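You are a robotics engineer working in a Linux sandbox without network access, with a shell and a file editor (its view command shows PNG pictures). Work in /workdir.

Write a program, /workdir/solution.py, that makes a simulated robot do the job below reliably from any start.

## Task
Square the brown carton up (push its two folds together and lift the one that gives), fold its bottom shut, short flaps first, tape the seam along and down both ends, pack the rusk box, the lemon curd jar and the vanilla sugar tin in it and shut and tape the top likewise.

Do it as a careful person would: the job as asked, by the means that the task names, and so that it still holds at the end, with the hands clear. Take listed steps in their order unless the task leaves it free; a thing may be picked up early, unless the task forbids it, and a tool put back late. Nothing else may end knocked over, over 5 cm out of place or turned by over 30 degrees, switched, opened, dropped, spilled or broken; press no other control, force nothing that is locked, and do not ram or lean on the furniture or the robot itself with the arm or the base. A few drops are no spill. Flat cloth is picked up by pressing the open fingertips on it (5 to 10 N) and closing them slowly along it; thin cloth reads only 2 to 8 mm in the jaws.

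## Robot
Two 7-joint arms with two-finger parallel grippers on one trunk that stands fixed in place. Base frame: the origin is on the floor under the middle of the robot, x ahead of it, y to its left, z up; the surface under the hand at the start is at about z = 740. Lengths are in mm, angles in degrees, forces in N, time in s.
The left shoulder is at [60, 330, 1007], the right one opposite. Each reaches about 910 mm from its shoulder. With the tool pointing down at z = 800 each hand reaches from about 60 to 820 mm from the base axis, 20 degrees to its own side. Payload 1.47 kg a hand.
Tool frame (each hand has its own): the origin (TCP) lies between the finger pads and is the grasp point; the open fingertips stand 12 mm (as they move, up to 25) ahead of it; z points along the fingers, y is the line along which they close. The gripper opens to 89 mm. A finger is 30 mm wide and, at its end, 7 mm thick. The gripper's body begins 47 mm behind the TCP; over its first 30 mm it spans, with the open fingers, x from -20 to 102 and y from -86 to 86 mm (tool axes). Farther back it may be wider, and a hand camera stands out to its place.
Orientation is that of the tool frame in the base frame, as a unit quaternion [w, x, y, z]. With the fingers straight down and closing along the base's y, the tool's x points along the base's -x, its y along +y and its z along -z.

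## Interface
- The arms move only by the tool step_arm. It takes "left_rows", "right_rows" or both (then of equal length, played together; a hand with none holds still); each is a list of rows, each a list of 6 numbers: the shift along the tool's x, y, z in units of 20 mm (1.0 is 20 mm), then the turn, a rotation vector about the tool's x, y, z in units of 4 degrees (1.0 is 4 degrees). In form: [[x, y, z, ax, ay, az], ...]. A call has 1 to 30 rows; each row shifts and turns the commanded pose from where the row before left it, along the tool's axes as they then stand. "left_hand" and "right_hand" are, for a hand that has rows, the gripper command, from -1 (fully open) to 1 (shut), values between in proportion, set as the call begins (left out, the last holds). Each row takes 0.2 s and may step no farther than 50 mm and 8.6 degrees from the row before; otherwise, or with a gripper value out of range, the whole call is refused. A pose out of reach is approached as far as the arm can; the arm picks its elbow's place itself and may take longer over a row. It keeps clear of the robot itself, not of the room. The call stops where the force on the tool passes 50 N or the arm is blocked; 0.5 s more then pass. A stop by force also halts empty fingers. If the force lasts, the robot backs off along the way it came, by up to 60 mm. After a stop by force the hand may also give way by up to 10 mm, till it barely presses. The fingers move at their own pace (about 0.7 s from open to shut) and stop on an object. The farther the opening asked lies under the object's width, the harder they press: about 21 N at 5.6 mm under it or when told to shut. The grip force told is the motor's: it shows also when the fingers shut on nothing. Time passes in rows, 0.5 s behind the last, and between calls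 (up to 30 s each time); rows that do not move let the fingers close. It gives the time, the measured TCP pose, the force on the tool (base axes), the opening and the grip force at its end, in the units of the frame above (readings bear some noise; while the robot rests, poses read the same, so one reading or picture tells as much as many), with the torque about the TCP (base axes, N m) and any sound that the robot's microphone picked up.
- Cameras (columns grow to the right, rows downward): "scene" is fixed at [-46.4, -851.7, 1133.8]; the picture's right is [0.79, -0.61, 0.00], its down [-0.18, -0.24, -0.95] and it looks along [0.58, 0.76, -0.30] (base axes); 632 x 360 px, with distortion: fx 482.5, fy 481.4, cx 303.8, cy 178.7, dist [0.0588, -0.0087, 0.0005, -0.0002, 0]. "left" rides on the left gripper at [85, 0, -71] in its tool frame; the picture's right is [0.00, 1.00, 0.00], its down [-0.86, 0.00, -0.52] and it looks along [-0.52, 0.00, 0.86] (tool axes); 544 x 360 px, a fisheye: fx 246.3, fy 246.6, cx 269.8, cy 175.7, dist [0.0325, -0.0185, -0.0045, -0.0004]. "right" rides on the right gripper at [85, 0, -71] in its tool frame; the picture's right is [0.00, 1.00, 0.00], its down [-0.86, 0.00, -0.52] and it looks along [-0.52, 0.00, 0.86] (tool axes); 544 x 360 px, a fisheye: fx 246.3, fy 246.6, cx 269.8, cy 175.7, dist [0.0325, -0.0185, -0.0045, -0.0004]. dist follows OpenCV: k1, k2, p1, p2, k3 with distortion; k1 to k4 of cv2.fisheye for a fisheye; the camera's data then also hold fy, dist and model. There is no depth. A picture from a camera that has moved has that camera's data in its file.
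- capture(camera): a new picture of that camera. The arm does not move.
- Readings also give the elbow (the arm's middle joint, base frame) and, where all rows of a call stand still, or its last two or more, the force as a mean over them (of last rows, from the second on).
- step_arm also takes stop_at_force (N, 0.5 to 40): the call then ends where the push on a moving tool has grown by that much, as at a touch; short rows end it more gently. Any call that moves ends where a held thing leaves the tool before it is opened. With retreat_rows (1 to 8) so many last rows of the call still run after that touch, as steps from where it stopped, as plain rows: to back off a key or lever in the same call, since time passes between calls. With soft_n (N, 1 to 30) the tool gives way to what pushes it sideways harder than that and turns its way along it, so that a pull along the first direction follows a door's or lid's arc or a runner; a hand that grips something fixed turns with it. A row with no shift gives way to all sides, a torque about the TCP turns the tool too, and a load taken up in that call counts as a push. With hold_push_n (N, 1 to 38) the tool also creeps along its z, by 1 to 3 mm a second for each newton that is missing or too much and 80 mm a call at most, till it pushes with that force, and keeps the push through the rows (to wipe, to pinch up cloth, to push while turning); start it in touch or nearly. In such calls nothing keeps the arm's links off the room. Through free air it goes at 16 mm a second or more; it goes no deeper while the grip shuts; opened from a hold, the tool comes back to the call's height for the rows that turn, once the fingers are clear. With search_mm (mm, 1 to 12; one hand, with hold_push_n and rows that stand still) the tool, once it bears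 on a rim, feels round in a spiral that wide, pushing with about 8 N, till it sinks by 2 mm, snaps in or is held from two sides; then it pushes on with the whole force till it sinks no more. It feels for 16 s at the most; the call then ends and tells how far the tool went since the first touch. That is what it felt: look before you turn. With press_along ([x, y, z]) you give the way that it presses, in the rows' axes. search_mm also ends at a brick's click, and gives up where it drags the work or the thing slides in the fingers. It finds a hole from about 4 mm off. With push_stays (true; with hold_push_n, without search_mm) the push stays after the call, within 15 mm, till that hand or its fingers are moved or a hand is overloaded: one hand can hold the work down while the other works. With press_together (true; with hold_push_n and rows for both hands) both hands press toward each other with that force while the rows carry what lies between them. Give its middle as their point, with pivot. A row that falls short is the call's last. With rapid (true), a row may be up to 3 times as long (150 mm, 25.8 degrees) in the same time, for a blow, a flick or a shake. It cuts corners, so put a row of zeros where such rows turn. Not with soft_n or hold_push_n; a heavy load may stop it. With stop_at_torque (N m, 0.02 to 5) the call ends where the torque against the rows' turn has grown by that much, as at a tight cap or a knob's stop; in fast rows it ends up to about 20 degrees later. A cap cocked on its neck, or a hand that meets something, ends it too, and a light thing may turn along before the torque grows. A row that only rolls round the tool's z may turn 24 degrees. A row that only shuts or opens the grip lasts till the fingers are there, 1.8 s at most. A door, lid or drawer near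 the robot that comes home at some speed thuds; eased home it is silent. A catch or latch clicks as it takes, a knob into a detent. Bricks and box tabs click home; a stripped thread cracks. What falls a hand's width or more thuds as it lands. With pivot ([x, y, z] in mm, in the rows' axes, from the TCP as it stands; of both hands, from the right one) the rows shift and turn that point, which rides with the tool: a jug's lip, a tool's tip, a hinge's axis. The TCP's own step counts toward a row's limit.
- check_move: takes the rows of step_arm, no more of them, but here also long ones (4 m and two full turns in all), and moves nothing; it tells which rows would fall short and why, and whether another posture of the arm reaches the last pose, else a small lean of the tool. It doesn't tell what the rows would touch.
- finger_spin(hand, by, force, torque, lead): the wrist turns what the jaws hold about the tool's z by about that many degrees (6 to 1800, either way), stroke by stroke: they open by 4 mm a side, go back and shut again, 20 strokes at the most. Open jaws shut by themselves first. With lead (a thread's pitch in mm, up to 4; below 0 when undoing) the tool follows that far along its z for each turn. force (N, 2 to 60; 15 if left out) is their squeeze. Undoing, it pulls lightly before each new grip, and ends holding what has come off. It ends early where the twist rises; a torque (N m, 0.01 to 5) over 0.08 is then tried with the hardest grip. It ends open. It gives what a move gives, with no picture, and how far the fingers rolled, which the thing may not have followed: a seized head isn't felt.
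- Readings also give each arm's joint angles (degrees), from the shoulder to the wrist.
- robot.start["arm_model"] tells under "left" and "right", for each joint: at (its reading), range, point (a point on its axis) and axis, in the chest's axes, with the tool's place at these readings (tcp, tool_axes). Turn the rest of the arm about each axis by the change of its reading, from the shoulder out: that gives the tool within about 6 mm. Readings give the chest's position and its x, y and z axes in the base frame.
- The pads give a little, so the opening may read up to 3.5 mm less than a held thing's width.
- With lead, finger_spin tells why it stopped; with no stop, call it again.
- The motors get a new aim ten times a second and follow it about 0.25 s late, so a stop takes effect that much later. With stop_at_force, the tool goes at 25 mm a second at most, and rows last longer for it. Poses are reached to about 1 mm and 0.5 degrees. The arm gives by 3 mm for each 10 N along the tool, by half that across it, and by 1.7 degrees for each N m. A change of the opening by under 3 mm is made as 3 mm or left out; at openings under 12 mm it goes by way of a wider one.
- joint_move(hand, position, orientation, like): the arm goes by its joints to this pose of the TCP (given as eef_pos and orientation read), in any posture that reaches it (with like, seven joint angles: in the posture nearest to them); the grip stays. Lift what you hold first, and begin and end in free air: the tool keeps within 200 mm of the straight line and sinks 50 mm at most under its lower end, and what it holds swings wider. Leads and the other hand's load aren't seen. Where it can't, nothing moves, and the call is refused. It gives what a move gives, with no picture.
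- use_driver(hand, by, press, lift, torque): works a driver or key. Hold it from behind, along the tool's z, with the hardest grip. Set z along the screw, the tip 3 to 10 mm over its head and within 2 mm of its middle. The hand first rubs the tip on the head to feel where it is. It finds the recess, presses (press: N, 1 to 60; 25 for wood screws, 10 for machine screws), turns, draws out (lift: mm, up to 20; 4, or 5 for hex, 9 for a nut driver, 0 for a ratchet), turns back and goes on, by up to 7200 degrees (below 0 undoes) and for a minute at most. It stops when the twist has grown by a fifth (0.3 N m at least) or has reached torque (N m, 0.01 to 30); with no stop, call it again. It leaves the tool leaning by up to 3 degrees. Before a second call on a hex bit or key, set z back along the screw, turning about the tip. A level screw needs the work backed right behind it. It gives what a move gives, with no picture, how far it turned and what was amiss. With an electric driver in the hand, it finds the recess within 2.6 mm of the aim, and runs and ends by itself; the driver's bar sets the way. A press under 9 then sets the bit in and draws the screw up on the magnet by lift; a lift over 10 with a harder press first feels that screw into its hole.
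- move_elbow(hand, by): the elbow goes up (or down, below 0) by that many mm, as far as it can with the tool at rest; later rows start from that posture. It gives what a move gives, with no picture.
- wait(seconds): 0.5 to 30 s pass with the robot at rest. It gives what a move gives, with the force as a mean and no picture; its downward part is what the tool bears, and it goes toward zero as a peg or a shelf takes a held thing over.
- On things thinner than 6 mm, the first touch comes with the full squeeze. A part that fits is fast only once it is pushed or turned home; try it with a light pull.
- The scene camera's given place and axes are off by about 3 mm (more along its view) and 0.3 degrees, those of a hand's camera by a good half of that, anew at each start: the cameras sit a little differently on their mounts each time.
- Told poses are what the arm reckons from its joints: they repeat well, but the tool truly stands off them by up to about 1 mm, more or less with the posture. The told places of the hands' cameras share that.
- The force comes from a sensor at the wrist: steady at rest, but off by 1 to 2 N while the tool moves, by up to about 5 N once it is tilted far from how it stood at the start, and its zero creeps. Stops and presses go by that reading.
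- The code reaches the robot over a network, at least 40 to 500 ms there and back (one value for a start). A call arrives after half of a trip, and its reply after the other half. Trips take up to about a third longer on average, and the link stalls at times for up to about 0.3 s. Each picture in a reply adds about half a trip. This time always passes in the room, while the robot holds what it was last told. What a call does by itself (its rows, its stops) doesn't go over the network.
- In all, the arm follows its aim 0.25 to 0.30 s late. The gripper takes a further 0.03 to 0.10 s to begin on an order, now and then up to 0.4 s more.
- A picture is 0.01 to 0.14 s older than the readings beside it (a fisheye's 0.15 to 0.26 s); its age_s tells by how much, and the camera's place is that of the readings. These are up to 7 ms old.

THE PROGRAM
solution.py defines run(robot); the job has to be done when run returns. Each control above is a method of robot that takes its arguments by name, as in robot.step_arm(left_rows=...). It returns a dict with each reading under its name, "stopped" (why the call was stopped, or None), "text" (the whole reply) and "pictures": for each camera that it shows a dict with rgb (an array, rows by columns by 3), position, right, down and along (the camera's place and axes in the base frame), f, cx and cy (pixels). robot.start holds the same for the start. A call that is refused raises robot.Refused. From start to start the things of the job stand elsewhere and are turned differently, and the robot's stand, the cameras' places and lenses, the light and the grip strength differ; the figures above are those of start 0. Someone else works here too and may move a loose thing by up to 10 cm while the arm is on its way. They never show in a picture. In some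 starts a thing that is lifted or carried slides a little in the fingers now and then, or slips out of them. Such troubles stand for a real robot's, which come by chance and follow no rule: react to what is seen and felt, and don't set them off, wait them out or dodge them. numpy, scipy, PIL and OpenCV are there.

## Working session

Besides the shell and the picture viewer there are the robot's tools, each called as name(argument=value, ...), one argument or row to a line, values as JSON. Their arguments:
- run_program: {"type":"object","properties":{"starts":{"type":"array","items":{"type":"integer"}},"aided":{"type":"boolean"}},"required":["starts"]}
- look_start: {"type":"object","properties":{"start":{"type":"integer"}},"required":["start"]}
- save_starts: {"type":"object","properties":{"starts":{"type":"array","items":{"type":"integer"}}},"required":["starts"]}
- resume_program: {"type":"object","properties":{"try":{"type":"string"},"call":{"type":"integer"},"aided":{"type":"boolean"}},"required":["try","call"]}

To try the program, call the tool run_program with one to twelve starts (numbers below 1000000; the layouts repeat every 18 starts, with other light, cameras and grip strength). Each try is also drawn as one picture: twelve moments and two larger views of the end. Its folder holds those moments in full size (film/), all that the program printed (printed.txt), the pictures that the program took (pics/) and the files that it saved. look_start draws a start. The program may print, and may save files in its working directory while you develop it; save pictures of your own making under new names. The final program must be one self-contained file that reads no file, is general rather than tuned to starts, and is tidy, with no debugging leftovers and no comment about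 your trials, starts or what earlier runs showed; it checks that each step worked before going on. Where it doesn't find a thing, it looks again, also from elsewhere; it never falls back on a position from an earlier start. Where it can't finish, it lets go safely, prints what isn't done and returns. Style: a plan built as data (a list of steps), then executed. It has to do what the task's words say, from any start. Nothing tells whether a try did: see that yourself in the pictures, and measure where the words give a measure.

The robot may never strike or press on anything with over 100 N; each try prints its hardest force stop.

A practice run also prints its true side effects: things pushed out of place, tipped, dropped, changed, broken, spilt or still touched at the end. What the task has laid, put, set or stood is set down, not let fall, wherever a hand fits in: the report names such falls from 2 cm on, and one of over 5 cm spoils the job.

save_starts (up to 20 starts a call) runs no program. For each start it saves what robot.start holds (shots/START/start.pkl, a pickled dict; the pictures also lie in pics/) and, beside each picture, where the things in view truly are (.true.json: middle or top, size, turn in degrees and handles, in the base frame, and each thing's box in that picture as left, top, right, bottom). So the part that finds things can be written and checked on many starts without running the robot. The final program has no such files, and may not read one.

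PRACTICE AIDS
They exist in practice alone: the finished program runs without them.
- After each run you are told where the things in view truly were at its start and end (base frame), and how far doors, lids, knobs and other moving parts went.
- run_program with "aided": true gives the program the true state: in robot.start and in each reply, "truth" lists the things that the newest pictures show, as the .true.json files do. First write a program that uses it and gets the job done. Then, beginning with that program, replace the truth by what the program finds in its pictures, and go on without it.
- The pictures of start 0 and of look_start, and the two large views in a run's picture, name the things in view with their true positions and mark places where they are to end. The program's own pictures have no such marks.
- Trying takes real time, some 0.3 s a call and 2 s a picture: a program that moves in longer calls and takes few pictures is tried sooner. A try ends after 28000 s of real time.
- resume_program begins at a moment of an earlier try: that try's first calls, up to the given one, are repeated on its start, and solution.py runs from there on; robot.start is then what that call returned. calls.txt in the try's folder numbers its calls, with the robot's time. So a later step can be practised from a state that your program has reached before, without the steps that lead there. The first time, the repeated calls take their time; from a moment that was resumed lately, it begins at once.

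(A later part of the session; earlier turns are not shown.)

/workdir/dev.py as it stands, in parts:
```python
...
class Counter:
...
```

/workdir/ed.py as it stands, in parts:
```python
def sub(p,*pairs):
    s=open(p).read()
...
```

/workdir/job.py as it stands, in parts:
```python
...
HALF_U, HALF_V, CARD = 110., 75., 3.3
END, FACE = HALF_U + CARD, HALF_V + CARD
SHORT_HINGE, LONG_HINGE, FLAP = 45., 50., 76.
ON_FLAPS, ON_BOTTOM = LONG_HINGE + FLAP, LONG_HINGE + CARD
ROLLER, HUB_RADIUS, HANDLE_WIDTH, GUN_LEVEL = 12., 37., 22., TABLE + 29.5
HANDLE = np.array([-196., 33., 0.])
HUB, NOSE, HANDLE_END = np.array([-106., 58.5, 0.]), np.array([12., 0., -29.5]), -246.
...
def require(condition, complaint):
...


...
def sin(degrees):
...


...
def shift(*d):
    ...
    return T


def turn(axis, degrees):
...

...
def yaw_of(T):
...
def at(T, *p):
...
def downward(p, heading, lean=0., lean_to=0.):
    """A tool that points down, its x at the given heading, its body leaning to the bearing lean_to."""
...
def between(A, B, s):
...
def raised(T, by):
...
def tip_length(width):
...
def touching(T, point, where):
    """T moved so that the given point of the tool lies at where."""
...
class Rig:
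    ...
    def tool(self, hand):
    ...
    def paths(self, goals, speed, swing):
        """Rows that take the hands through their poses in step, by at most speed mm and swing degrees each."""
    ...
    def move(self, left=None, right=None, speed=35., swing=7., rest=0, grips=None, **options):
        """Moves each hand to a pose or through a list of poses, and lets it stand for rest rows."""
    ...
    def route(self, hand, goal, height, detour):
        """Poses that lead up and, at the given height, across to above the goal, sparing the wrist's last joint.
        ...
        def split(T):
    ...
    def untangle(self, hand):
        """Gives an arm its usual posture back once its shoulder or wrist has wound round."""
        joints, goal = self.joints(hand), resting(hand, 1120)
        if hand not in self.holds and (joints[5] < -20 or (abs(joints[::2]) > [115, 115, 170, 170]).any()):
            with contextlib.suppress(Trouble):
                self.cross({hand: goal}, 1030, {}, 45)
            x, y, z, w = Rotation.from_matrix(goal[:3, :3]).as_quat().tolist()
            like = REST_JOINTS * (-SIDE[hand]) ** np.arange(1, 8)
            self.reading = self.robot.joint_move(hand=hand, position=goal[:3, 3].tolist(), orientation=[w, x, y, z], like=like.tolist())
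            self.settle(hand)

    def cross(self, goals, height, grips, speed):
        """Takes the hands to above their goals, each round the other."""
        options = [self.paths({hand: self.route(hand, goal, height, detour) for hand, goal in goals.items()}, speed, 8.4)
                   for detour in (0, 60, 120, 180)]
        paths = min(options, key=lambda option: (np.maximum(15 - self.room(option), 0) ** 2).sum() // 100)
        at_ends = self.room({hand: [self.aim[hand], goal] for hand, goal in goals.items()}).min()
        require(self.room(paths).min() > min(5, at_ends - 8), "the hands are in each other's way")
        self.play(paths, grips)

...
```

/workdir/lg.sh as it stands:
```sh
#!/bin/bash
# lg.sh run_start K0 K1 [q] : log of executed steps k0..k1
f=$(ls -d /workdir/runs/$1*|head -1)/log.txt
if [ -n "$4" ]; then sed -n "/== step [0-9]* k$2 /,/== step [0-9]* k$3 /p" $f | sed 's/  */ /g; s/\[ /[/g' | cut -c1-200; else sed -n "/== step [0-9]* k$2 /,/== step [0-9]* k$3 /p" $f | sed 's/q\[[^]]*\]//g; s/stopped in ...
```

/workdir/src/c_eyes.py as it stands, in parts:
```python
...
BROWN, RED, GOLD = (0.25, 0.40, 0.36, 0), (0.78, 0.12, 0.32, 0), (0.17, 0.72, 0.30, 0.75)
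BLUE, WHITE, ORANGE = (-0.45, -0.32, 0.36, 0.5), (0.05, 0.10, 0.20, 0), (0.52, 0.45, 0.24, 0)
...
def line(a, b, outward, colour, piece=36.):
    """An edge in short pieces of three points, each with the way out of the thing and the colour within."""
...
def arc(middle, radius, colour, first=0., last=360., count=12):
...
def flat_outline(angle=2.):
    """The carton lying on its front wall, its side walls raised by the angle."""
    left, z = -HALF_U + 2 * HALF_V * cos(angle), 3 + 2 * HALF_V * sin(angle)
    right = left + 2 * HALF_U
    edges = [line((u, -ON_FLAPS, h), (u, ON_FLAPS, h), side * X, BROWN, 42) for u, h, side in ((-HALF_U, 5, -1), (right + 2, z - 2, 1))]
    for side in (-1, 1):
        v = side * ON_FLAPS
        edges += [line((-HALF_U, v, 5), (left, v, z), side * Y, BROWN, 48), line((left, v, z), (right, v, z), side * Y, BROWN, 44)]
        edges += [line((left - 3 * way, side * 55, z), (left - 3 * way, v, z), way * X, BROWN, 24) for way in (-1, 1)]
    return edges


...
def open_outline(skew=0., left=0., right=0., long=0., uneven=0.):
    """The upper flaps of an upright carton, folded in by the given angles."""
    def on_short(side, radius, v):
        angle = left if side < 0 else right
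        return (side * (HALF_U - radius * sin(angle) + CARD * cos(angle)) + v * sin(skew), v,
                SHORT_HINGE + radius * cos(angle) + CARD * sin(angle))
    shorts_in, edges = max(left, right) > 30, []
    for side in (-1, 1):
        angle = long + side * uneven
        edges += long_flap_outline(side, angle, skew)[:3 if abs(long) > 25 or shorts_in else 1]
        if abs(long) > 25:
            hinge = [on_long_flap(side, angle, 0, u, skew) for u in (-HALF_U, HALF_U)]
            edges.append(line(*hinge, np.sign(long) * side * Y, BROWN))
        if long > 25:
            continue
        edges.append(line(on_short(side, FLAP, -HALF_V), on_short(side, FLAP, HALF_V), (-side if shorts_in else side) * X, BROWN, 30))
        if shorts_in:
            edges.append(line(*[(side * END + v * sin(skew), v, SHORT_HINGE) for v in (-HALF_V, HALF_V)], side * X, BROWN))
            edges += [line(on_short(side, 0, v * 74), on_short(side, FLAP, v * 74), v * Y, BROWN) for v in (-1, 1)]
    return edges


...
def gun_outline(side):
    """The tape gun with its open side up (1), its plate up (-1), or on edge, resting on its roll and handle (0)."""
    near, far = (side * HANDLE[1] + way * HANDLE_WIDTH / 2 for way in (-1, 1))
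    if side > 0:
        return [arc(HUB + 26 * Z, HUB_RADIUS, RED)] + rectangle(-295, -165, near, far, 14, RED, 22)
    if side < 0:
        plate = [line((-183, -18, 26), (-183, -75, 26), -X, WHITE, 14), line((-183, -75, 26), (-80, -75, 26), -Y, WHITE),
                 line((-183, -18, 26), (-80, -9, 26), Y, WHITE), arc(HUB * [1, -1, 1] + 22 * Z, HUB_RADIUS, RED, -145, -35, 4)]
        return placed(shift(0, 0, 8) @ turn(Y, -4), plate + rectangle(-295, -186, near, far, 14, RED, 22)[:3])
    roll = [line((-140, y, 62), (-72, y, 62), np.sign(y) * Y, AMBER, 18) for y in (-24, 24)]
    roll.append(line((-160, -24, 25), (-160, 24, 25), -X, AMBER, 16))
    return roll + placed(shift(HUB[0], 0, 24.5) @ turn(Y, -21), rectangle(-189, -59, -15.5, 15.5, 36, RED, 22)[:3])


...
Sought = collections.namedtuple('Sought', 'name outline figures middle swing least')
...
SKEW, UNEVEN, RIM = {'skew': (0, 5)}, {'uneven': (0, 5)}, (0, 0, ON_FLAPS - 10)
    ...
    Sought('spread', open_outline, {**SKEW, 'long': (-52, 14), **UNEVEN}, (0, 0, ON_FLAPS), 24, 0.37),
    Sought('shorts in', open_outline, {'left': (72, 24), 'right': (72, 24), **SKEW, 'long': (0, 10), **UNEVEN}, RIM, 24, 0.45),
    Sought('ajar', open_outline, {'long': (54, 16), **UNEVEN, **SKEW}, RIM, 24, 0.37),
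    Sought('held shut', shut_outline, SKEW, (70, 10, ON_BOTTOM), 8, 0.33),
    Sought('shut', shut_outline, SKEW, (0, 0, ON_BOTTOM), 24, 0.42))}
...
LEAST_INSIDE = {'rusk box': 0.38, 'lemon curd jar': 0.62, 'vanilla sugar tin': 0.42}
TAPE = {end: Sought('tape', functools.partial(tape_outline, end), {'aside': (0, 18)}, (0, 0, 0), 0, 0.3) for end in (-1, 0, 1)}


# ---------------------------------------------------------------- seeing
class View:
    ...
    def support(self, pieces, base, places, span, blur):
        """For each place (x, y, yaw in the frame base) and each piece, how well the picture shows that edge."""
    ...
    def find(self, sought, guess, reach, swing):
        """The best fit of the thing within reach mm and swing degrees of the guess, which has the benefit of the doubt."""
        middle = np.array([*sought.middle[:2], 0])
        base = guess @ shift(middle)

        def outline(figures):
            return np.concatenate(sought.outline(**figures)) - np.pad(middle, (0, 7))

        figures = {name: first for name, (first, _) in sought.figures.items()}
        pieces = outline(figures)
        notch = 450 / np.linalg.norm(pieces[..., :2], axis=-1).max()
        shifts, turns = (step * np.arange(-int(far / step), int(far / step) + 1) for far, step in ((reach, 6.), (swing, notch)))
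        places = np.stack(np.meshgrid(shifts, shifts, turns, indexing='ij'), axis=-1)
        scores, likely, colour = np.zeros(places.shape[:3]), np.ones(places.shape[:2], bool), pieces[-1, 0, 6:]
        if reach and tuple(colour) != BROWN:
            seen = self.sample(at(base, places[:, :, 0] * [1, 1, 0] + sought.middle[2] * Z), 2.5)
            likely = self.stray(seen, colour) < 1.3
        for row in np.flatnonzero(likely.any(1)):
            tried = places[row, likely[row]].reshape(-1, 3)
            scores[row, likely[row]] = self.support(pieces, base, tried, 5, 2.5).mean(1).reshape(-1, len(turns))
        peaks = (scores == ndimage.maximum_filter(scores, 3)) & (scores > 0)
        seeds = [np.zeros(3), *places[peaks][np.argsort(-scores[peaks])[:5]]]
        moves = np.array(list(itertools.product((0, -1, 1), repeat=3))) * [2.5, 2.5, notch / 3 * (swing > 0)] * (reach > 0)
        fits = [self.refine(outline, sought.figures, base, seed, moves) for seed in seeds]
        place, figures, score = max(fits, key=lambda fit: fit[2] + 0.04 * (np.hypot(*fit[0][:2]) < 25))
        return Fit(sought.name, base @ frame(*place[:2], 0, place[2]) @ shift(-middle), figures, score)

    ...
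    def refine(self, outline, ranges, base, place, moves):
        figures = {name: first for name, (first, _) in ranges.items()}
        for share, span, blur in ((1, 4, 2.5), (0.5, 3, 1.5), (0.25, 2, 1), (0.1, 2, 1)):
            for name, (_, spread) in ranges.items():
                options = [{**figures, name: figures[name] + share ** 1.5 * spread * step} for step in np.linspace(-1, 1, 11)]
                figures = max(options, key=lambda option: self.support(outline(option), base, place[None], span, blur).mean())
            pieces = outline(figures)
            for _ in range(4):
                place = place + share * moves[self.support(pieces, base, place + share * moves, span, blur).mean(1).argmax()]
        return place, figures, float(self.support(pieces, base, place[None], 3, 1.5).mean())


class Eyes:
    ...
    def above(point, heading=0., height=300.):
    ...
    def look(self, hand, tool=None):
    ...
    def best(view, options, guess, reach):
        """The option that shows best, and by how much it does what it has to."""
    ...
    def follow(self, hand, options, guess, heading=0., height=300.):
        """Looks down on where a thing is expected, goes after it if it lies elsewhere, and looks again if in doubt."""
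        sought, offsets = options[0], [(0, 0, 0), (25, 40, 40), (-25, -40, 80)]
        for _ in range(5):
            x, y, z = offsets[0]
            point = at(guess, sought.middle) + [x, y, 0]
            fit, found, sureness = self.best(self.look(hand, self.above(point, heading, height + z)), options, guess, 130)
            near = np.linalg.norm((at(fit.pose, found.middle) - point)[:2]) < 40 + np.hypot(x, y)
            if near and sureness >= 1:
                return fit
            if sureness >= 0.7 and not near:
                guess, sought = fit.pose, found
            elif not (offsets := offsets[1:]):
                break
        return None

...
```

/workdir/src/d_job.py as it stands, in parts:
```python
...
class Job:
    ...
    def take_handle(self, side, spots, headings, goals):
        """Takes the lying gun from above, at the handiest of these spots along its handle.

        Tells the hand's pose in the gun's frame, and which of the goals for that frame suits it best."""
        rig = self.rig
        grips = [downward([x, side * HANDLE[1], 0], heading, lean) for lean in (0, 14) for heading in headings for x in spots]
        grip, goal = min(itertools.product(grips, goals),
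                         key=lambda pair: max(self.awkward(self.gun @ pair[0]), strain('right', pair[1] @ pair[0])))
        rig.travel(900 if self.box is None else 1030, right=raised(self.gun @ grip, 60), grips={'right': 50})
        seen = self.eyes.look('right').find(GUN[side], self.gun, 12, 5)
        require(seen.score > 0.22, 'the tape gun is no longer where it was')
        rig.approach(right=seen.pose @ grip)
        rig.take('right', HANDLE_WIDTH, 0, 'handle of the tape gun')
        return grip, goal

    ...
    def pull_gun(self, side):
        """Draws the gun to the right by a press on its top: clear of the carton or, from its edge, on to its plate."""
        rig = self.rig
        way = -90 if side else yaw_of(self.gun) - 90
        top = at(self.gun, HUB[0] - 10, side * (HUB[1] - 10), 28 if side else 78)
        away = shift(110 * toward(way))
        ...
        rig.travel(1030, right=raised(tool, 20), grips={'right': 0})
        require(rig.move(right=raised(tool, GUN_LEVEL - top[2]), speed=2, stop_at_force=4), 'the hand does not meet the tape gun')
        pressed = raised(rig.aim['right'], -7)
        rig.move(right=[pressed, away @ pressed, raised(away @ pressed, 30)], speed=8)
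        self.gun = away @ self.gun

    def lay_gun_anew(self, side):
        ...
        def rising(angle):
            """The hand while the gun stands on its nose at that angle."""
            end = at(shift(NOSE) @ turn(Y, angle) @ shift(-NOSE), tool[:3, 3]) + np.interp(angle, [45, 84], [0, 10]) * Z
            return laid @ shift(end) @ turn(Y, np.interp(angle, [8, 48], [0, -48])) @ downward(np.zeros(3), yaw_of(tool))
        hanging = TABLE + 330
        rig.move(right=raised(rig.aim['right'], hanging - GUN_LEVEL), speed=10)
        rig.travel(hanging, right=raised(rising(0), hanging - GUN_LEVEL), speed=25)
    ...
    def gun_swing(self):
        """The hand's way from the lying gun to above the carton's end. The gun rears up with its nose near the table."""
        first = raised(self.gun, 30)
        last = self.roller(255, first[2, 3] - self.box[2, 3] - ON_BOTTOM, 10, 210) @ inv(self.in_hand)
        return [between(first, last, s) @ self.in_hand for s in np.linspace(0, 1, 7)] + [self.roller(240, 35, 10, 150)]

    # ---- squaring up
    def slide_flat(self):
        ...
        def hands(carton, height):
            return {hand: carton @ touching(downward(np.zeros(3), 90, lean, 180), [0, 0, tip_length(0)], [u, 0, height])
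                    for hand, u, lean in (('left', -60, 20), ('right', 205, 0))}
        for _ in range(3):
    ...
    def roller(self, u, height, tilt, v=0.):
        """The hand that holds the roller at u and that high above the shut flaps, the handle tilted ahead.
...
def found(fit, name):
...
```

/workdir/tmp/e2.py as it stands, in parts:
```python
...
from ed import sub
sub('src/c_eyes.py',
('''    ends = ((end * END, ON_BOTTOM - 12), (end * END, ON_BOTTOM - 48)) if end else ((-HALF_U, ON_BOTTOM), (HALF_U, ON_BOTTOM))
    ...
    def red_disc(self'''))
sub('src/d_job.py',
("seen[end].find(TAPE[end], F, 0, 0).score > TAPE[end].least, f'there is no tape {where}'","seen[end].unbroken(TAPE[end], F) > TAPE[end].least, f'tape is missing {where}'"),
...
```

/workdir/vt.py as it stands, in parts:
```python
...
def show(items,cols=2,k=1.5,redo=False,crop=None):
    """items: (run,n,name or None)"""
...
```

```bash
cd /workdir; cat dev.py; cat vt.py; ls runs/070_start66 runs/070_start66/film
```

```text
"""dev wrapper: builds job.py from src/, truth-driven eyes, logging, resume at step boundaries"""
import sys,os,pickle,json,time,importlib.util
sys.path.insert(0,'/workdir')
import numpy as np
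import job as J
from job import *
np.set_printoptions(precision=1,suppress=True,linewidth=200)
def tdict(t):
    if isinstance(t,dict): t=t.get('things',t)
    return {x['name'].replace('brown carton ',''):x for x in (t or [])}
def brief(T):
    c=T.get('brown carton')
    return (f"{c['centre']} {c['yaw']} {c['tilt']} " if c else '')+' '.join(f"{''.join(w[0] for w in k.split()) if 'bottom' not in k else k[0]+'Bf'}={x['now']:.0f}" for k,x in sorted(T.items()) if 'now' in x)
class Counter:
    def __init__(s,robot): s.r=robot;s.n=0;s.start=robot.start;s.Refused=robot.Refused;s.last=None;s.moved=0;s.shots=[];s.tag='';s.w={}
    def __getattr__(s,k):
        f=getattr(s.r,k)
        def g(**a):
            r=f(**a);s.n+=1;s.last=r;s.w.update({h:r[h+'_width'] for h in HANDS if h+'_width' in r})
            if k=='capture':
                s.shots=s.shots[-1:];s.shots.append(dict(tool={h:(r[h+'_eef_pos'],r[h+'_orientation']) for h in HANDS if h+'_eef_pos' in r},n=s.n,tag=s.tag,cam=a['camera'],pic={**r['pictures'][a['camera']],'w':s.w.get(a['camera'],0)},truth=r.get('truth')))
                pickle.dump(s.shots[-1],open(f'shot_{s.n:03d}.pkl','wb'))
            elif k not in('check_move','wait'):
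                s.moved=s.n
                hs=[h for h in HANDS if h+'_rows' in a or a.get('hand')==h]
                print(f"  #{s.n} t{r['clock']:.0f} {k[:4]}{len(a.get(hs[0]+'_rows',[])) if hs else ''}",*[f"{h[0]}:{np.array(r[h+'_eef_pos']).round().astype(int)} F{np.array(r[h+'_force'])} w{r[h+'_width']:.0f} q{np.array(r[h+'_joint angles']).round().astype(int)}".replace('  ',' ').replace('  ',' ') for h in hs],(r['stopped'] or '')[:90],*[l for l in r['text'].split('\n') if 'sound' in l.lower()])
            return r
        return g
def true_pose(name,T,fit):
    if name in GOODS: c=T.get(name);return c and frame(*c['centre'][:2],c['centre'][2]-GOODS[name][2]/2,c['yaw'])
    if 'gun' in name: c=T.get('red tape gun');return c and frame(*c['centre'][:2],GUN_LEVEL,c['yaw'])@shift(141.5,-50.5*(-1 if 'up' in name else 1),0)
    c=T.get('brown carton')
    if not c or name=='tape': return None
    F=frame(*c['centre'][:2],fit.pose[2,3],-97+wrap(c['yaw']+97,180))
    return min((F@shift(0,d,0) for d in (76.6,-76.6)),key=lambda A:gap(A,fit.pose)[0]) if 45<c['tilt']<135 else F
def spy(R):
    find=J.View.find
    def logged(s,sought,guess,reach,swing):
        t0=time.process_time();f=find(s,sought,guess,reach,swing);T=tdict(R.shots[-1]['truth']);true=true_pose(f.name,T,f);e=''
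        if true is not None: e=f"err {np.r_[at(inv(true),f.pose[:3,3])[:2],0 if f.name in LIDS else wrap(yaw_of(f.pose)-yaw_of(true),180 if f.name in GOODS else 360)]}"
        fl=' '.join(w for w in brief(T).split() if '=' in w and (w.startswith('lw') or w[1:3]==('Bf' if f.pose[2,3]>830 else 'tf'))) if f.name in CARTON and f.figures else ''
        print(f"   SEE#{R.shots[-1]['n']} {f.name} {f.score:.2f} {f.pose[:3,3].round().astype(int)} {yaw_of(f.pose):.0f} {e}",*[f'{k}={v:.0f}' for k,v in f.figures.items()],'|',fl,f'{time.process_time()-t0:.1f}s')
        with open('finds.pkl','ab') as o: pickle.dump((R.shots[-1]['n'],sought.name,sought.outline.args if hasattr(sought.outline,'args') else (),guess,reach,swing,tuple(f)),o)
        return f
    J.View.find=logged
import clear
TRACE=set()
def watch(job):
    rig=job.rig;play=rig.play
    def logged(paths,grips,**o):
        w={h:grips.get(h,rig.width(h)) for h in HANDS};n=len(next(iter(paths.values())));d=[];g=[];low=[]
        for k in [*range(0,n,2),n-1]:
            T={h:paths[h][k] if h in paths else rig.aim[h] for h in HANDS}
            d.append(clear.hands(T['left'],w['left'],T['right'],w['right']))
            if job.in_hand is not None:
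                G=at(T['right']@inv(job.in_hand),clear.GUN)
                g.append(clear.tree(int(w['left']/5)*5).query(at(inv(T['left']),G))[0].min())
        if min(d)<25 or (g and min(g)<25): print(f'   ! hands {min(d):.0f} at row {2*np.argmin(d)}/{n}',f'gun-left {min(g):.0f} at {2*np.argmin(g)}' if g else '')
        r=play(paths,grips,**o)
        if rig.robot.step in TRACE:
            rig.robot.capture(camera='scene');print('      >',brief(tdict(rig.robot.last.get('truth'))))
        return r
    rig.play=logged
def session(robot,plan=None,resume=None,stop=None,most=6):
    """resume=(run, k): k-th executed step of that run"""
    out=sys.stdout;sys.stdout=open('log.txt','w',buffering=1)
    try: _session(robot,plan or J.PLAN,resume,stop,most)
    finally:
        sys.stdout=out;L=open('log.txt').read().split('\n')
        print([l for l in L if l.startswith('==')][-1][:90],*[l[:130] for l in L if l.startswith(('Could','While'))],sep='\n')
class Stop(Exception): pass
def _session(robot,plan,resume,stop,most):
    R=Counter(robot);job=J.Job(R);first=0;saved=[];watch(job);spy(R);fails=[0]
    if resume:
        saved=pickle.load(open(f'/workdir/runs/{resume[0]}/states.pkl','rb'))[:resume[1]+1]
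        first,n,aim,holds,state=pickle.loads(saved.pop());R.n=R.moved=n;job.rig.aim=aim;job.rig.holds=holds;job.__dict__.update(state)
    def wrapped(i,st):
        def act(job,*a):
            saved.append(pickle.dumps((i,R.moved,job.rig.aim,job.rig.holds,{k:v for k,v in job.__dict__.items() if k not in('rig','eyes')})))
            pickle.dump(saved,open('states.pkl','wb'));R.step=i;R.tag=f'{i} {st.action.__name__}'
            print(f'== step {i} k{len(saved)-1} (resume call {R.moved})',st.what)
            if i==stop or fails[0]>=most: raise Stop
            try: st.action(job,*a)
            except Trouble as e:
                fails[0]+=1;print('TROUBLE',e,'|',[x.lineno for x in __import__('traceback').extract_tb(e.__traceback__)][1:],job.rig.reading['text'][-150:].replace('\n',' '));R.tag='trouble'
                for c in('scene','right'): R.capture(camera=c);T=tdict(R.last.get('truth'));print('   TRUE',brief(T),*[f"{k}:{T[k]['centre']}{T[k]['yaw']},{T[k].get('tilt')}" for k in(*GOODS,'red tape gun') if k in T])
                raise
        return st._replace(action=act)
    try: print('== end; undone',len(J.execute(job,[wrapped(i,st) for i,st in enumerate(plan)],robot.Refused,first)))
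    except Stop: pass
"""vision tests on saved shots"""
import sys,glob,pickle,time,functools
import numpy as np,cv2,cam,dev,lay
from PIL import Image,ImageDraw
from job import *
def W(pic): return pic.get('w',0)
def shots(runs,f):
    for run in runs:
        for p in sorted(glob.glob(f'/workdir/runs/{run}*/shot_*.pkl')):
            s=pickle.load(open(p,'rb'))
            if s['cam']!='scene' and f(s): s['run']=p.split('/')[-2];s['T']=dev.tdict(s.get('truth'));yield s
def draw(pic,outline,fit,text='',k=2):
    im=Image.fromarray(pic['rgb']).resize((544*k,360*k),Image.BICUBIC);d=ImageDraw.Draw(im)
    P=np.concatenate(outline(**fit.figures));uv=cam.project(pic,at(fit.pose,P[...,:3]))
    s=View(pic,W(pic)).support(P,fit.pose,np.zeros((1,3)),3,1.5)[0]
    for q,w in zip(uv,s):
        for u,v in q: d.ellipse([(u+.5)*k-1.2,(v+.5)*k-1.2,(u+.5)*k+1.2,(v+.5)*k+1.2],fill=(0,255,0) if w>.5 else (255,255,0) if w>.3 else (255,0,255))
    d.text((3,3),text,fill='yellow');return im
def sheet(ims,cols,crop=None):
    if crop: ims=[i.crop(crop) for i in ims]
    w,h=ims[0].size;o=Image.new('RGB',(w*cols,h*((len(ims)+cols-1)//cols)))
    for k,i in enumerate(ims): o.paste(i,(k%cols*w,k//cols*h))
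    o.save('/workdir/tmp/v.png')
def err(true,fit,period=360): return np.r_[at(inv(true),fit.pose[:3,3])[:2],wrap(yaw_of(fit.pose)-yaw_of(true),period)]
K={"taped on side":"on side","bottom up":"open","bottom short":"shorts in","top short":"shorts in","shut":"held","taped bottom up":"shut"}
def box_true(s):
    c=s["T"]["brown carton"];up=45<c["tilt"]<135;z=c["centre"][2] if up else TABLE+FACE
    F=frame(*c["centre"][:2],z+(1.3 if z<800 else 0),-97+wrap(c["yaw"]+97,180))
    if up: return F@shift(0,76.6*(1 if z>830 else -1),0)
    return F
def gun_true(c): return frame(*c['centre'][:2],GUN_LEVEL,c['yaw'])@shift(141.5,-50.5,0)
def sought_of(name,args):
    if name=='tape': return TAPE[args[0]]
    if name in CARTON: return CARTON[name]
    if name in WARES: return WARES[name]
    return [g for g in GUN.values() if g.name==name][0]
def finds(run):
    d=glob.glob(f'/workdir/runs/{run}*')[0];out=[]
    with open(d+'/finds.pkl','rb') as o:
        while True:
            try: n,name,args,guess,reach,swing,f=pickle.load(o)
            except EOFError: break
            out.append(dict(n=n,name=name,args=args,guess=guess,reach=reach,swing=swing,fit=Fit(*f),dir=d))
    return out
def load(d,n):
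    s=pickle.load(open(f'{d}/shot_{n:03d}.pkl','rb'));s['T']=dev.tdict(s.get('truth'));return s
def show(items,cols=2,k=1.5,redo=False,crop=None):
    """items: (run,n,name or None)"""
    ims=[]
    for run,n,name in items:
        d=glob.glob(f'/workdir/runs/{run}*')[0];s=load(d,n)
        F=[f for f in finds(run) if f['n']==n and f['name']==name]
        if not F:
            im=Image.fromarray(s['pic']['rgb']).resize((1088,720),Image.BICUBIC);ImageDraw.Draw(im).text((3,3),f'{run} {n}',fill='yellow')
        else:
            f=F[-1];so=sought_of(f['name'],f['args']);fit=View(s['pic'],W(s['pic'])).find(so,f['guess'],f['reach'],f['swing']) if redo else f['fit']
            im=draw(s['pic'],so.outline,fit,f'{run} {n} {name} {fit.score:.2f}')
        if crop: im=im.crop(crop)
        ims.append(im.resize((int(im.width*k/2),int(im.height*k/2)),Image.LANCZOS))
    sheet(ims,cols)
runs/070_start66:
calls.txt
film
film.png
finds.pkl
log.txt
pics
printed.txt
shot_003.pkl
shot_005.pkl
shot_007.pkl
shot_011.pkl
shot_015.pkl
shot_017.pkl
shot_021.pkl
shot_025.pkl
shot_034.pkl
shot_043.pkl
shot_070.pkl
shot_073.pkl
shot_086.pkl
shot_089.pkl
shot_099.pkl
shot_102.pkl
shot_120.pkl
shot_124.pkl
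shot_130.pkl
shot_135.pkl
shot_136.pkl
shot_143.pkl
shot_146.pkl
shot_150.pkl
shot_154.pkl
shot_162.pkl
shot_170.pkl
shot_174.pkl
shot_180.pkl
shot_185.pkl
shot_186.pkl
shot_193.pkl
shot_196.pkl
shot_200.pkl
shot_204.pkl
shot_213.pkl
shot_225.pkl
shot_234.pkl
shot_238.pkl
shot_244.pkl
shot_249.pkl
shot_250.pkl
shot_256.pkl
shot_259.pkl
shot_263.pkl
shot_266.pkl
shot_273.pkl
shot_277.pkl
shot_285.pkl
shot_293.pkl
shot_297.pkl
shot_303.pkl
shot_307.pkl
shot_311.pkl
shot_312.pkl
shot_319.pkl
shot_322.pkl
shot_326.pkl
shot_329.pkl
shot_333.pkl
shot_341.pkl
shot_349.pkl
shot_353.pkl
shot_359.pkl
shot_363.pkl
shot_367.pkl
shot_368.pkl
shot_376.pkl
shot_379.pkl
shot_382.pkl
shot_385.pkl
shot_389.pkl
shot_392.pkl
shot_396.pkl
shot_399.pkl
shot_402.pkl
shot_406.pkl
shot_409.pkl
shot_412.pkl
shot_415.pkl
shot_418.pkl
shot_421.pkl
shot_424.pkl
shot_427.pkl
shot_430.pkl
shot_433.pkl
shot_436.pkl
shot_439.pkl
shot_443.pkl
shot_447.pkl
shot_450.pkl
shot_453.pkl
shot_457.pkl
shot_470.pkl
shot_474.pkl
shot_482.pkl
shot_485.pkl
shot_488.pkl
shot_491.pkl
shot_494.pkl
shot_497.pkl
shot_500.pkl
shot_503.pkl
shot_506.pkl
shot_509.pkl
shot_512.pkl
shot_515.pkl
shot_518.pkl
shot_521.pkl
shot_524.pkl
shot_527.pkl
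shot_530.pkl
shot_533.pkl
shot_536.pkl
shot_539.pkl
shot_542.pkl
shot_543.pkl
shot_544.pkl
shot_550.pkl
shot_553.pkl
shot_556.pkl
shot_559.pkl
shot_562.pkl
shot_565.pkl
shot_568.pkl
shot_571.pkl
shot_574.pkl
shot_577.pkl
shot_580.pkl
shot_583.pkl
shot_586.pkl
shot_589.pkl
shot_592.pkl
shot_595.pkl
shot_598.pkl
shot_601.pkl
shot_604.pkl
shot_607.pkl
shot_610.pkl
shot_613.pkl
shot_614.pkl
shot_615.pkl
shot_622.pkl
shot_625.pkl
shot_628.pkl
shot_631.pkl
shot_634.pkl
shot_637.pkl
shot_640.pkl
shot_643.pkl
shot_646.pkl
shot_649.pkl
shot_652.pkl
shot_655.pkl
shot_658.pkl
shot_661.pkl
shot_664.pkl
shot_667.pkl
shot_670.pkl
shot_673.pkl
shot_676.pkl
shot_679.pkl
shot_680.pkl
shot_681.pkl
shot_687.pkl
shot_690.pkl
shot_693.pkl
shot_696.pkl
shot_699.pkl
shot_702.pkl
shot_705.pkl
shot_708.pkl
shot_711.pkl
shot_714.pkl
shot_717.pkl
shot_720.pkl
shot_723.pkl
shot_726.pkl
shot_729.pkl
shot_732.pkl
shot_735.pkl
shot_738.pkl
shot_741.pkl
shot_744.pkl
shot_747.pkl
shot_750.pkl
shot_751.pkl
shot_752.pkl
shot_759.pkl
shot_762.pkl
shot_765.pkl
shot_768.pkl
shot_771.pkl
shot_774.pkl
shot_777.pkl
shot_780.pkl
shot_783.pkl
shot_787.pkl
shot_790.pkl
shot_793.pkl
shot_796.pkl
shot_799.pkl
shot_802.pkl
shot_805.pkl
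shot_808.pkl
shot_811.pkl
shot_814.pkl
shot_815.pkl
shot_816.pkl
shot_823.pkl
shot_826.pkl
shot_830.pkl
shot_833.pkl
shot_836.pkl
shot_839.pkl
shot_842.pkl
shot_845.pkl
shot_849.pkl
shot_852.pkl
shot_855.pkl
shot_858.pkl
shot_862.pkl
shot_865.pkl
shot_868.pkl
shot_871.pkl
shot_874.pkl
shot_877.pkl
shot_880.pkl
shot_883.pkl
shot_884.pkl
shot_885.pkl
shot_892.pkl
shot_895.pkl
shot_898.pkl
shot_901.pkl
shot_904.pkl
shot_907.pkl
shot_910.pkl
shot_913.pkl
shot_916.pkl
shot_919.pkl
shot_922.pkl
shot_925.pkl
shot_928.pkl
shot_932.pkl
shot_935.pkl
shot_938.pkl
shot_941.pkl
shot_944.pkl
shot_947.pkl
shot_950.pkl
shot_951.pkl
shot_952.pkl
solution.py
states.pkl

runs/070_start66/film:
00_0s.png
01_77s.png
02_210s.png
03_413s.png
04_658s.png
05_970s.png
06_1394s.png
07_2097s.png
08_2436s.png
09_2804s.png
10_3293s.png
11_3614s.png
```

```bash
cd /workdir; ./lg.sh 070_start66 20 22 | tail -n +15 | grep -v 'SEE#.* 0\.[0-3]' | cut -c1-140 | head -90; python -c "
import vt
vt.show([('070_start66',n,None) for n in (367,368,376,379)],2,1.0)"
```

```text
 #364 s9 r:[476 -222 1144] F[-0.2 0.3 -3.3] w22 
 #365 s2 r:[479 -179 1144] F[0. -0.8 0.8] w33 
DROP 40 [479. -179. 1144.]
TROUBLE dropped on purpose | [1247, 281, 59, 18] turn about the tool's z of: [180, -200.0] chest position: [0.1, 0.1, 1007.0] chest axes: [[
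 TRUE [369, -155, 866.0] -94.0 90 bBf=84 btf=3 bw=89 fBf=88 ftf=-1 lBf=90 ltf=0 lw=91 rusk box:[451, 213, 770.0]-117,0 lemon curd jar:[378, 
 TRUE [369, -155, 866.0] -94.0 90 bBf=84 btf=3 bw=89 fBf=88 ftf=-1 lBf=90 ltf=0 lw=91 rBf=90 rw=91 rusk box:[451, 213, 770.0]-117,0 lemon cu
Could not tape the bottom seam and both ends: dropped on purpose.
 #369 s4 l:[427 -175 984] F[-0.3 -0.6 0.9] w0 r:[488 -181 1156] F[0.3 0.5 -1.5] w32 S 4 (right hand): the held thing left the tool; the comm
 #370 s2 l:[427 -176 1000] F[-0.7 -1.1 0.2] w0 r:[487 -182 1156] F[-0.1 0.8 1. ] w31 
 #371 s25 l:[400 500 1030] F[-0.7 -1.1 0.2] w0 
 #372 t872 move0 l:[400 500 1030] F[-0.5 -1. 0.1] w0 
 #373 s13 r:[399 -500 1029] F[-0.2 0. 0.5] w31 
== step 6 k21 (resume call 373) have the tape gun at hand
 #374 s16 r:[380 -152 1192] F[0.5 -0.2 0.5] w31 
 #377 s7 r:[399 -282 1192] F[0.5 0. 0.8] w31 
 #380 s7 r:[410 -338 1192] F[-0.2 -0.1 1.3] w31 
 #383 s7 r:[434 -298 1233] F[0. -0.4 0.5] w31 
 #386 s7 r:[385 -379 1272] F[0. -0.2 0.7] w31 
 #387 t910 move0 r:[385 -379 1273] F[0.2 -0.2 0.6] w31 
 #390 s7 r:[385 -330 1081] F[0.2 -0.2 0.8] w31 
 #393 s9 r:[388 -374 1191] F[0.1 -0.4 0.6] w31 
 #394 t953 move0 r:[388 -374 1191] F[0.3 -0.6 0.5] w31 
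 #397 s7 r:[413 -333 1233] F[0.4 -0.6 0.4] w31 
 #400 s7 r:[362 -414 1272] F[0.5 -0.3 0.4] w31 
 #403 s7 r:[385 -600 1080] F[0.7 -0.5 0.6] w31 
 #404 t1002 move0 r:[386 -599 1080] F[0.6 -0.3 0.5] w31 
 #407 s9 r:[422 -487 1193] F[0.6 -0.2 0.8] w31 
 #410 s7 r:[440 -443 1192] F[0.3 -0.6 0.8] w31 
 #413 s7 r:[465 -402 1232] F[0.2 -0.6 0.6] w31 
 #416 s7 r:[414 -481 1273] F[0.1 -0.8 0.8] w31 
 #419 s13 r:[615 -421 1080] F[0.2 -0.3 0.2] w31 
 #422 s9 r:[616 -424 1192] F[0.4 -0.8 0.4] w31 
 #425 s7 r:[616 -356 1192] F[0.4 -0.8 0.7] w31 
 #428 s7 r:[616 -310 1193] F[0.1 -0.7 0.2] w31 
 #431 s7 r:[584 -285 1193] F[0.5 -0.7 0.2] w31 
 #434 s7 r:[606 -245 1232] F[0.4 -0.9 0.3] w31 
 #437 s13 r:[384 -330 1082] F[0.3 -0.8 0.4] w31 
 #440 s13 r:[549 -60 1030] F[0.4 -0.8 0.4] w31 
 #441 s4 r:[549 -60 994] F[0.6 -0.8 0.5] w31 
 #444 s7 r:[535 16 1030] F[0.3 -0.9 0.5] w31 
 #445 s4 r:[535 15 994] F[0.4 -0.8 0.6] w31 
 #448 s8 r:[571 55 1055] F[0.6 -0.9 0.6] w31 
 #451 s7 r:[549 50 1053] F[0.9 -1.1 0.4] w31 
 #454 s7 r:[569 50 1030] F[0.4 -0.8 0. ] w50 
 #455 s21 r:[574 54 830] F[0.1 -1. 0.5] w50 
 #458 s7 r:[574 56 770] F[0.1 -0.8 0.5] w50 
 #459 s1 r:[574 56 770] F[0.2 -0.8 0.8] w22 
 #460 s30 r:[574 56 1062] F[0.3 -1.1 -3.5] w22 
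 #461 s1 r:[574 57 1071] F[0.4 -1.1 -3.9] w22 
 #462 s26 r:[619 -498 1072] F[0.4 -0.3 -3.8] w22 
 #463 s30 r:[746 -439 976] F[0.4 -1. 0.6] w22 
 #464 s18 r:[623 -496 800] F[0.1 1.1 6.1] w22 
 #465 s10 r:[623 -497 800] F[0. -0.7 1.4] w22 S 3 (right hand): the force on the tool changed by as much as was asked; the 
 #466 s1 r:[622 -497 800] F[0.7 -0.6 0.3] w45 
 #467 s2 r:[621 -497 870] F[0.5 -0.6 0.3] w45 
 #468 s29 r:[610 -504 1054] F[0.5 -0.7 0.4] w45 
 #471 s7 r:[659 -478 1031] F[0.5 -0.8 0.5] w50 
 #472 s21 r:[660 -478 831] F[0.3 -0.7 0.4] w50 
 #475 s7 r:[661 -477 769] F[0.6 -0.8 0.5] w50 
 #476 s1 r:[661 -478 770] F[0. -1.3 1.2] w22 
 #477 s9 r:[640 -451 770] F[0. -0.7 -0.8] w22 
 #478 s1 r:[640 -452 770] F[0.5 -1. 0.3] w45 
 #479 s2 r:[639 -452 840] F[0.5 -0.7 0. ] w45 
== step 7 k22 (resume call 479) fold the long bottom flaps
```

View /workdir/tmp/v.png

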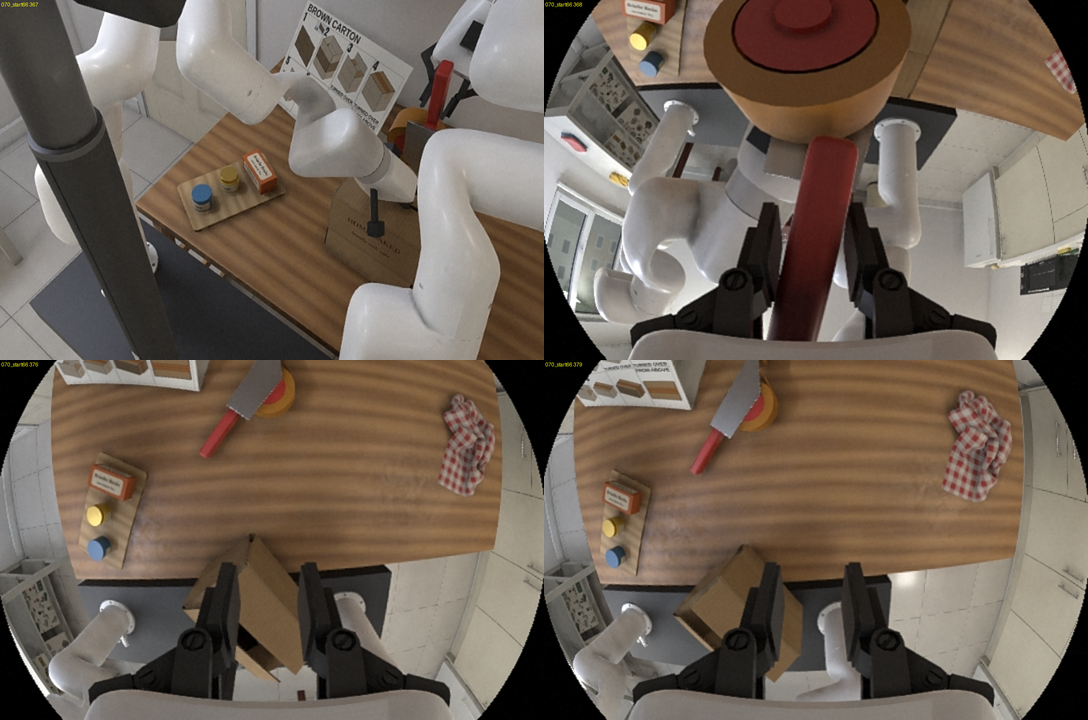

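```bash
cd /workdir; cat build.sh; cat ed.py; python - <<'E'
import ast,re,collections
src=open('job.py').read();t=ast.parse(src)
names=collections.Counter(re.findall(r'[A-Za-z_][A-Za-z_0-9]*',src))
print('once:',[n for n,c in names.items() if c==1 and (n.isupper() or any(isinstance(x,(ast.FunctionDef,ast.ClassDef)) and x.name==n for x in ast.walk(t)))])
for m in ('collections','contextlib','functools','itertools','re','cv2','ndimage','Rotation'): print(m,names[m],end='; ')
print()
# unused locals / args
for f in ast.walk(t):
    if isinstance(f,ast.FunctionDef):
        st={n.id for n in ast.walk(f) if isinstance(n,ast.Name) and isinstance(n.ctx,ast.Store)}|{a.arg for a in f.args.args}
        ld={n.id for n in ast.walk(f) if isinstance(n,ast.Name) and isinstance(n.ctx,ast.Load)}
        if st-ld-{'_','self'}: print(f.name,st-ld-{'_','self'})
L=src.split('\n')
print(collections.Counter(min(len(l)//10*10,150) for l in L if len(l)>110))
for i,l in enumerate(L):
    if len(l)>120: print(i+1,len(l))
E
```

```text
#!/bin/sh
cd /workdir && cat src/[a-z]_*.py > job.py && python -c "import job"
def sub(p,*pairs):
    s=open(p).read()
    for a,b in pairs:
        assert s.count(a)==1,(s.count(a),a)
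        s=s.replace(a,b)
    open(p,'w').write(s)
once: ['INTER_LINEAR', 'run']
collections 5; contextlib 5; functools 6; itertools 4; re 2; cv2 4; ndimage 3; Rotation 10; 
Counter({110: 56, 120: 35, 130: 6})
352 136
357 121
417 136
420 131
461 134
463 123
484 121
485 127
513 127
522 127
575 123
585 128
596 123
620 126
621 126
624 125
668 122
839 126
868 130
884 121
941 122
960 121
1023 121
1123 128
1131 122
1133 126
1143 121
1155 121
1160 122
1178 134
1253 122
1278 124
1384 126
1427 121
1428 128
1463 126
```

```bash
cd /workdir; cp job.py tmp/before.py; cat > tmp/wrap.py <<'E'
from ed import sub
sub('src/b_rig.py',
("""            self.reading = self.robot.joint_move(hand=hand, position=goal[:3, 3].tolist(), orientation=[w, x, y, z], like=like.tolist())
""","""            self.reading = self.robot.joint_move(hand=hand, position=goal[:3, 3].tolist(), orientation=[w, x, y, z],
                                                 like=like.tolist())
"""),
("""        options = [self.paths({hand: self.route(hand, goal, height, detour) for hand, goal in goals.items()}, speed, 8.4)
                   for detour in (0, 60, 120, 180)]
""","""        options = [self.paths({hand: self.route(hand, goals[hand], height, detour) for hand in goals}, speed, 8.4)
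                   for detour in (0, 60, 120, 180)]
"""))
sub('src/c_eyes.py',
("""    edges = [line((u, -ON_FLAPS, h), (u, ON_FLAPS, h), side * X, BROWN, 42) for u, h, side in ((-HALF_U, 5, -1), (right + 2, z - 2, 1))]
""","""    edges = [line((u, -ON_FLAPS, h), (u, ON_FLAPS, h), side * X, BROWN, 42)
             for u, h, side in ((-HALF_U, 5, -1), (right + 2, z - 2, 1))]
"""),
("""        edges += [line((-HALF_U, v, 5), (left, v, z), side * Y, BROWN, 48), line((left, v, z), (right, v, z), side * Y, BROWN, 44)]
        edges += [line((left - 3 * way, side * 55, z), (left - 3 * way, v, z), way * X, BROWN, 24) for way in (-1, 1)]
""","""        edges += [line((-HALF_U, v, 5), (left, v, z), side * Y, BROWN, 48),
                  line((left, v, z), (right, v, z), side * Y, BROWN, 44)]
        edges += [line((left - 3 * way, side * 55, z), (left - 3 * way, v, z), way * X, BROWN, 24) for way in (-1, 1)]
"""),
("""        edges.append(line(on_short(side, FLAP, -HALF_V), on_short(side, FLAP, HALF_V), (-side if shorts_in else side) * X, BROWN, 30))
        if shorts_in:
            edges.append(line(*[(side * END + v * sin(skew), v, SHORT_HINGE) for v in (-HALF_V, HALF_V)], side * X, BROWN))
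""","""        tip = [on_short(side, FLAP, v) for v in (-HALF_V, HALF_V)]
        edges.append(line(*tip, (-side if shorts_in else side) * X, BROWN, 30))
        if shorts_in:
            hinge = [(side * END + v * sin(skew), v, SHORT_HINGE) for v in (-HALF_V, HALF_V)]
            edges.append(line(*hinge, side * X, BROWN))
"""),
("""        plate = [line((-183, -18, 26), (-183, -75, 26), -X, WHITE, 14), line((-183, -75, 26), (-80, -75, 26), -Y, WHITE),
                 line((-183, -18, 26), (-80, -9, 26), Y, WHITE), arc(HUB * [1, -1, 1] + 22 * Z, HUB_RADIUS, RED, -145, -35, 4)]
""","""        plate = [line((-183, -18, 26), (-183, -75, 26), -X, WHITE, 14),
                 line((-183, -75, 26), (-80, -75, 26), -Y, WHITE), line((-183, -18, 26), (-80, -9, 26), Y, WHITE),
                 arc(HUB * [1, -1, 1] + 22 * Z, HUB_RADIUS, RED, -145, -35, 4)]
"""),
("""    Sought('shorts in', open_outline, {'left': (72, 24), 'right': (72, 24), **SKEW, 'long': (0, 10), **UNEVEN}, RIM, 24, 0.45),
""","""    Sought('shorts in', open_outline, {'left': (72, 24), 'right': (72, 24), **SKEW, 'long': (0, 10), **UNEVEN},
           RIM, 24, 0.45),
"""),
("""TAPE = {end: Sought('tape', functools.partial(tape_outline, end), {'aside': (0, 18)}, (0, 0, 0), 0, 0.3) for end in (-1, 0, 1)}
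""","""TAPE = {end: Sought('tape', functools.partial(tape_outline, end), {'aside': (0, 18)}, (0, 0, 0), 0, 0.3)
        for end in (-1, 0, 1)}
"""),
('''"""The best fit of the thing within reach mm and swing degrees of the guess, which has the benefit of the doubt."""''',
 '''"""The best fit of the thing within reach mm and swing degrees of the guess; of equals, the nearer one."""'''),
("""        shifts, turns = (step * np.arange(-int(far / step), int(far / step) + 1) for far, step in ((reach, 6.), (swing, notch)))
""","""        shifts, turns = (step * np.arange(-int(far / step), int(far / step) + 1)
                         for far, step in ((reach, 6.), (swing, notch)))
"""),
("""        moves = np.array(list(itertools.product((0, -1, 1), repeat=3))) * [2.5, 2.5, notch / 3 * (swing > 0)] * (reach > 0)
""","""        strides = np.array([2.5, 2.5, notch / 3 * (swing > 0)]) * (reach > 0)
        moves = np.array(list(itertools.product((0, -1, 1), repeat=3))) * strides
"""),
("""                options = [{**figures, name: figures[name] + share ** 1.5 * spread * step} for step in np.linspace(-1, 1, 11)]
                figures = max(options, key=lambda option: self.support(outline(option), base, place[None], span, blur).mean())
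""","""                values = figures[name] + share ** 1.5 * spread * np.linspace(-1, 1, 11)
                figures = max(({**figures, name: value} for value in values),
                              key=lambda option: self.support(outline(option), base, place[None], span, blur).mean())
"""),
("""                place = place + share * moves[self.support(pieces, base, place + share * moves, span, blur).mean(1).argmax()]
""","""                places = place + share * moves
                place = places[self.support(pieces, base, places, span, blur).mean(1).argmax()]
"""),
("""            fit, found, sureness = self.best(self.look(hand, self.above(point, heading, height + z)), options, guess, 130)
            near = np.linalg.norm((at(fit.pose, found.middle) - point)[:2]) < 40 + np.hypot(x, y)
""","""            view = self.look(hand, self.above(point, heading, height + z))
            fit, likeliest, sureness = self.best(view, options, guess, 130)
            near = np.linalg.norm((at(fit.pose, likeliest.middle) - point)[:2]) < 40 + np.hypot(x, y)
"""),
("guess, sought = fit.pose, found","guess, sought = fit.pose, likeliest"))
sub('src/d_job.py',
("""        grips = [downward([x, side * HANDLE[1], 0], heading, lean) for lean in (0, 14) for heading in headings for x in spots]
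""","""        grips = [downward([x, side * HANDLE[1], 0], heading, lean)
                 for lean in (0, 14) for heading in headings for x in spots]
"""),
("""        require(rig.move(right=raised(tool, GUN_LEVEL - top[2]), speed=2, stop_at_force=4), 'the hand does not meet the tape gun')
""","""        met = rig.move(right=raised(tool, GUN_LEVEL - top[2]), speed=2, stop_at_force=4)
        require(met, 'the hand does not meet the tape gun')
"""),
("""            end = at(shift(NOSE) @ turn(Y, angle) @ shift(-NOSE), tool[:3, 3]) + np.interp(angle, [45, 84], [0, 10]) * Z
            return laid @ shift(end) @ turn(Y, np.interp(angle, [8, 48], [0, -48])) @ downward(np.zeros(3), yaw_of(tool))
""","""            end = at(shift(NOSE) @ turn(Y, angle) @ shift(-NOSE), tool[:3, 3]) + np.interp(angle, [45, 84], [0, 10]) * Z
            lean = turn(Y, np.interp(angle, [8, 48], [0, -48]))
            return laid @ shift(end) @ lean @ downward(np.zeros(3), yaw_of(tool))
"""),
('''"""The hand's way from the lying gun to above the carton's end. The gun rears up with its nose near the table."""''',
 '''"""The hand's way from the lying gun to above the carton's end. The gun rears up, its nose near the table."""'''),
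("""        return [between(first, last, s) @ self.in_hand for s in np.linspace(0, 1, 7)] + [self.roller(240, 35, 10, 150)]
""","""        return [between(first, last, s) @ self.in_hand for s in np.linspace(0, 1, 7)] + [self.roller(240, 35, 10, 150)]
"""),
("""            return {hand: carton @ touching(downward(np.zeros(3), 90, lean, 180), [0, 0, tip_length(0)], [u, 0, height])
""","""            return {hand: carton @ touching(downward(np.zeros(3), 90, lean, 180), [0, 0, tip_length(0)], [u, 0, height])
"""))
E
python tmp/wrap.py 2>&1 | tail -3 || true; PYTHONPATH=. python tmp/wrap.py 2>&1 | tail -3; ./build.sh; awk 'length>120{print NR": "$0}' job.py
```

```text
    assert s.count(a)==1,(s.count(a),a)
           ^^^^^^^^^^^^^
AssertionError: (0, '            self.reading = self.robot.joint_move(hand=hand, position=goal[:3, 3].tolist(), orientation=[w, x, y, z], like=like.tolist())\n')
957:         """Allows for how far the gun has slid in the fingers, and tells whether that is little enough to tape with it."""
1039:             return presser(angle, np.interp(angle, [30, 62, 82, 100], [60, 50, 15, 0]), push * cos(way), push * sin(way))
1139:             return {hand: [F @ on_flap(downward(np.zeros(3), 90 - 90 * side, np.interp(a, [110, 150], [15, 6]), 90 - 90 * side),
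1147:         rig.move(**{hand: shift(F[:3, :3] @ [side * 45, 0, 80]) @ rig.aim[hand] for hand, side in SIDE.items()}, speed=20)
1149:         require(min(angles.get(side, 0) for side in HANDS) > 48 and gap(F, self.box)[0] < 35, 'a short flap is not folded in')
1159:             return F @ touching(downward(np.zeros(3), 90, 12, 90), [15, 0, tip_length(89)], [0, v, SHORT_HINGE + height])
1171:             edge = [-45, -HALF_V, LONG_HINGE] + (FLAP - bite * np.interp(angle, [35, 62], [1, 0])) * along + CARD * outer
1176:             return F @ on_flap(T, np.array([88, HALF_V, LONG_HINGE]), Y, angle, np.interp(angle, [40, 90], [60, 55]), off)
1194:             rig.move([near_face(a) for a in angles] + [self.holder(-45, -42, -15)], [far(a) for a in angles] + [far(90, -8)], speed=7)
1269:         rig.move(right=[self.roller(start, 19, 8), self.roller(-END + 8, 19, 10), self.roller(-END + 10, 9, 10)], speed=4)
1294:         tools = {hand: self.eyes.above(at(F, side * 270, 0, ON_BOTTOM), yaw_of(F) + 90, 200) for hand, side in SIDE.items()}
1400:             rig.move(**{hand: [T, in_reach(hand, raised(T, max(0, 1000 - T[2, 3])))] for hand, T in backed.items()}, speed=20)
1443:     Step('lay the carton on its side', Job.roll, ('shut', 'on its side', FACE, (40, -10), (-38, 0), (36, 47), (32, 20))),
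1444:     Step('stand the carton on its bottom', Job.roll, ('on its side', 'open', ON_BOTTOM, (0, 0), (-29, 38), (49, 50), (38, 50))),
1479:     print('Not done: ' + '; '.join(step.what for step in undone) + '.' if undone else 'The carton is packed, shut and taped.')
```

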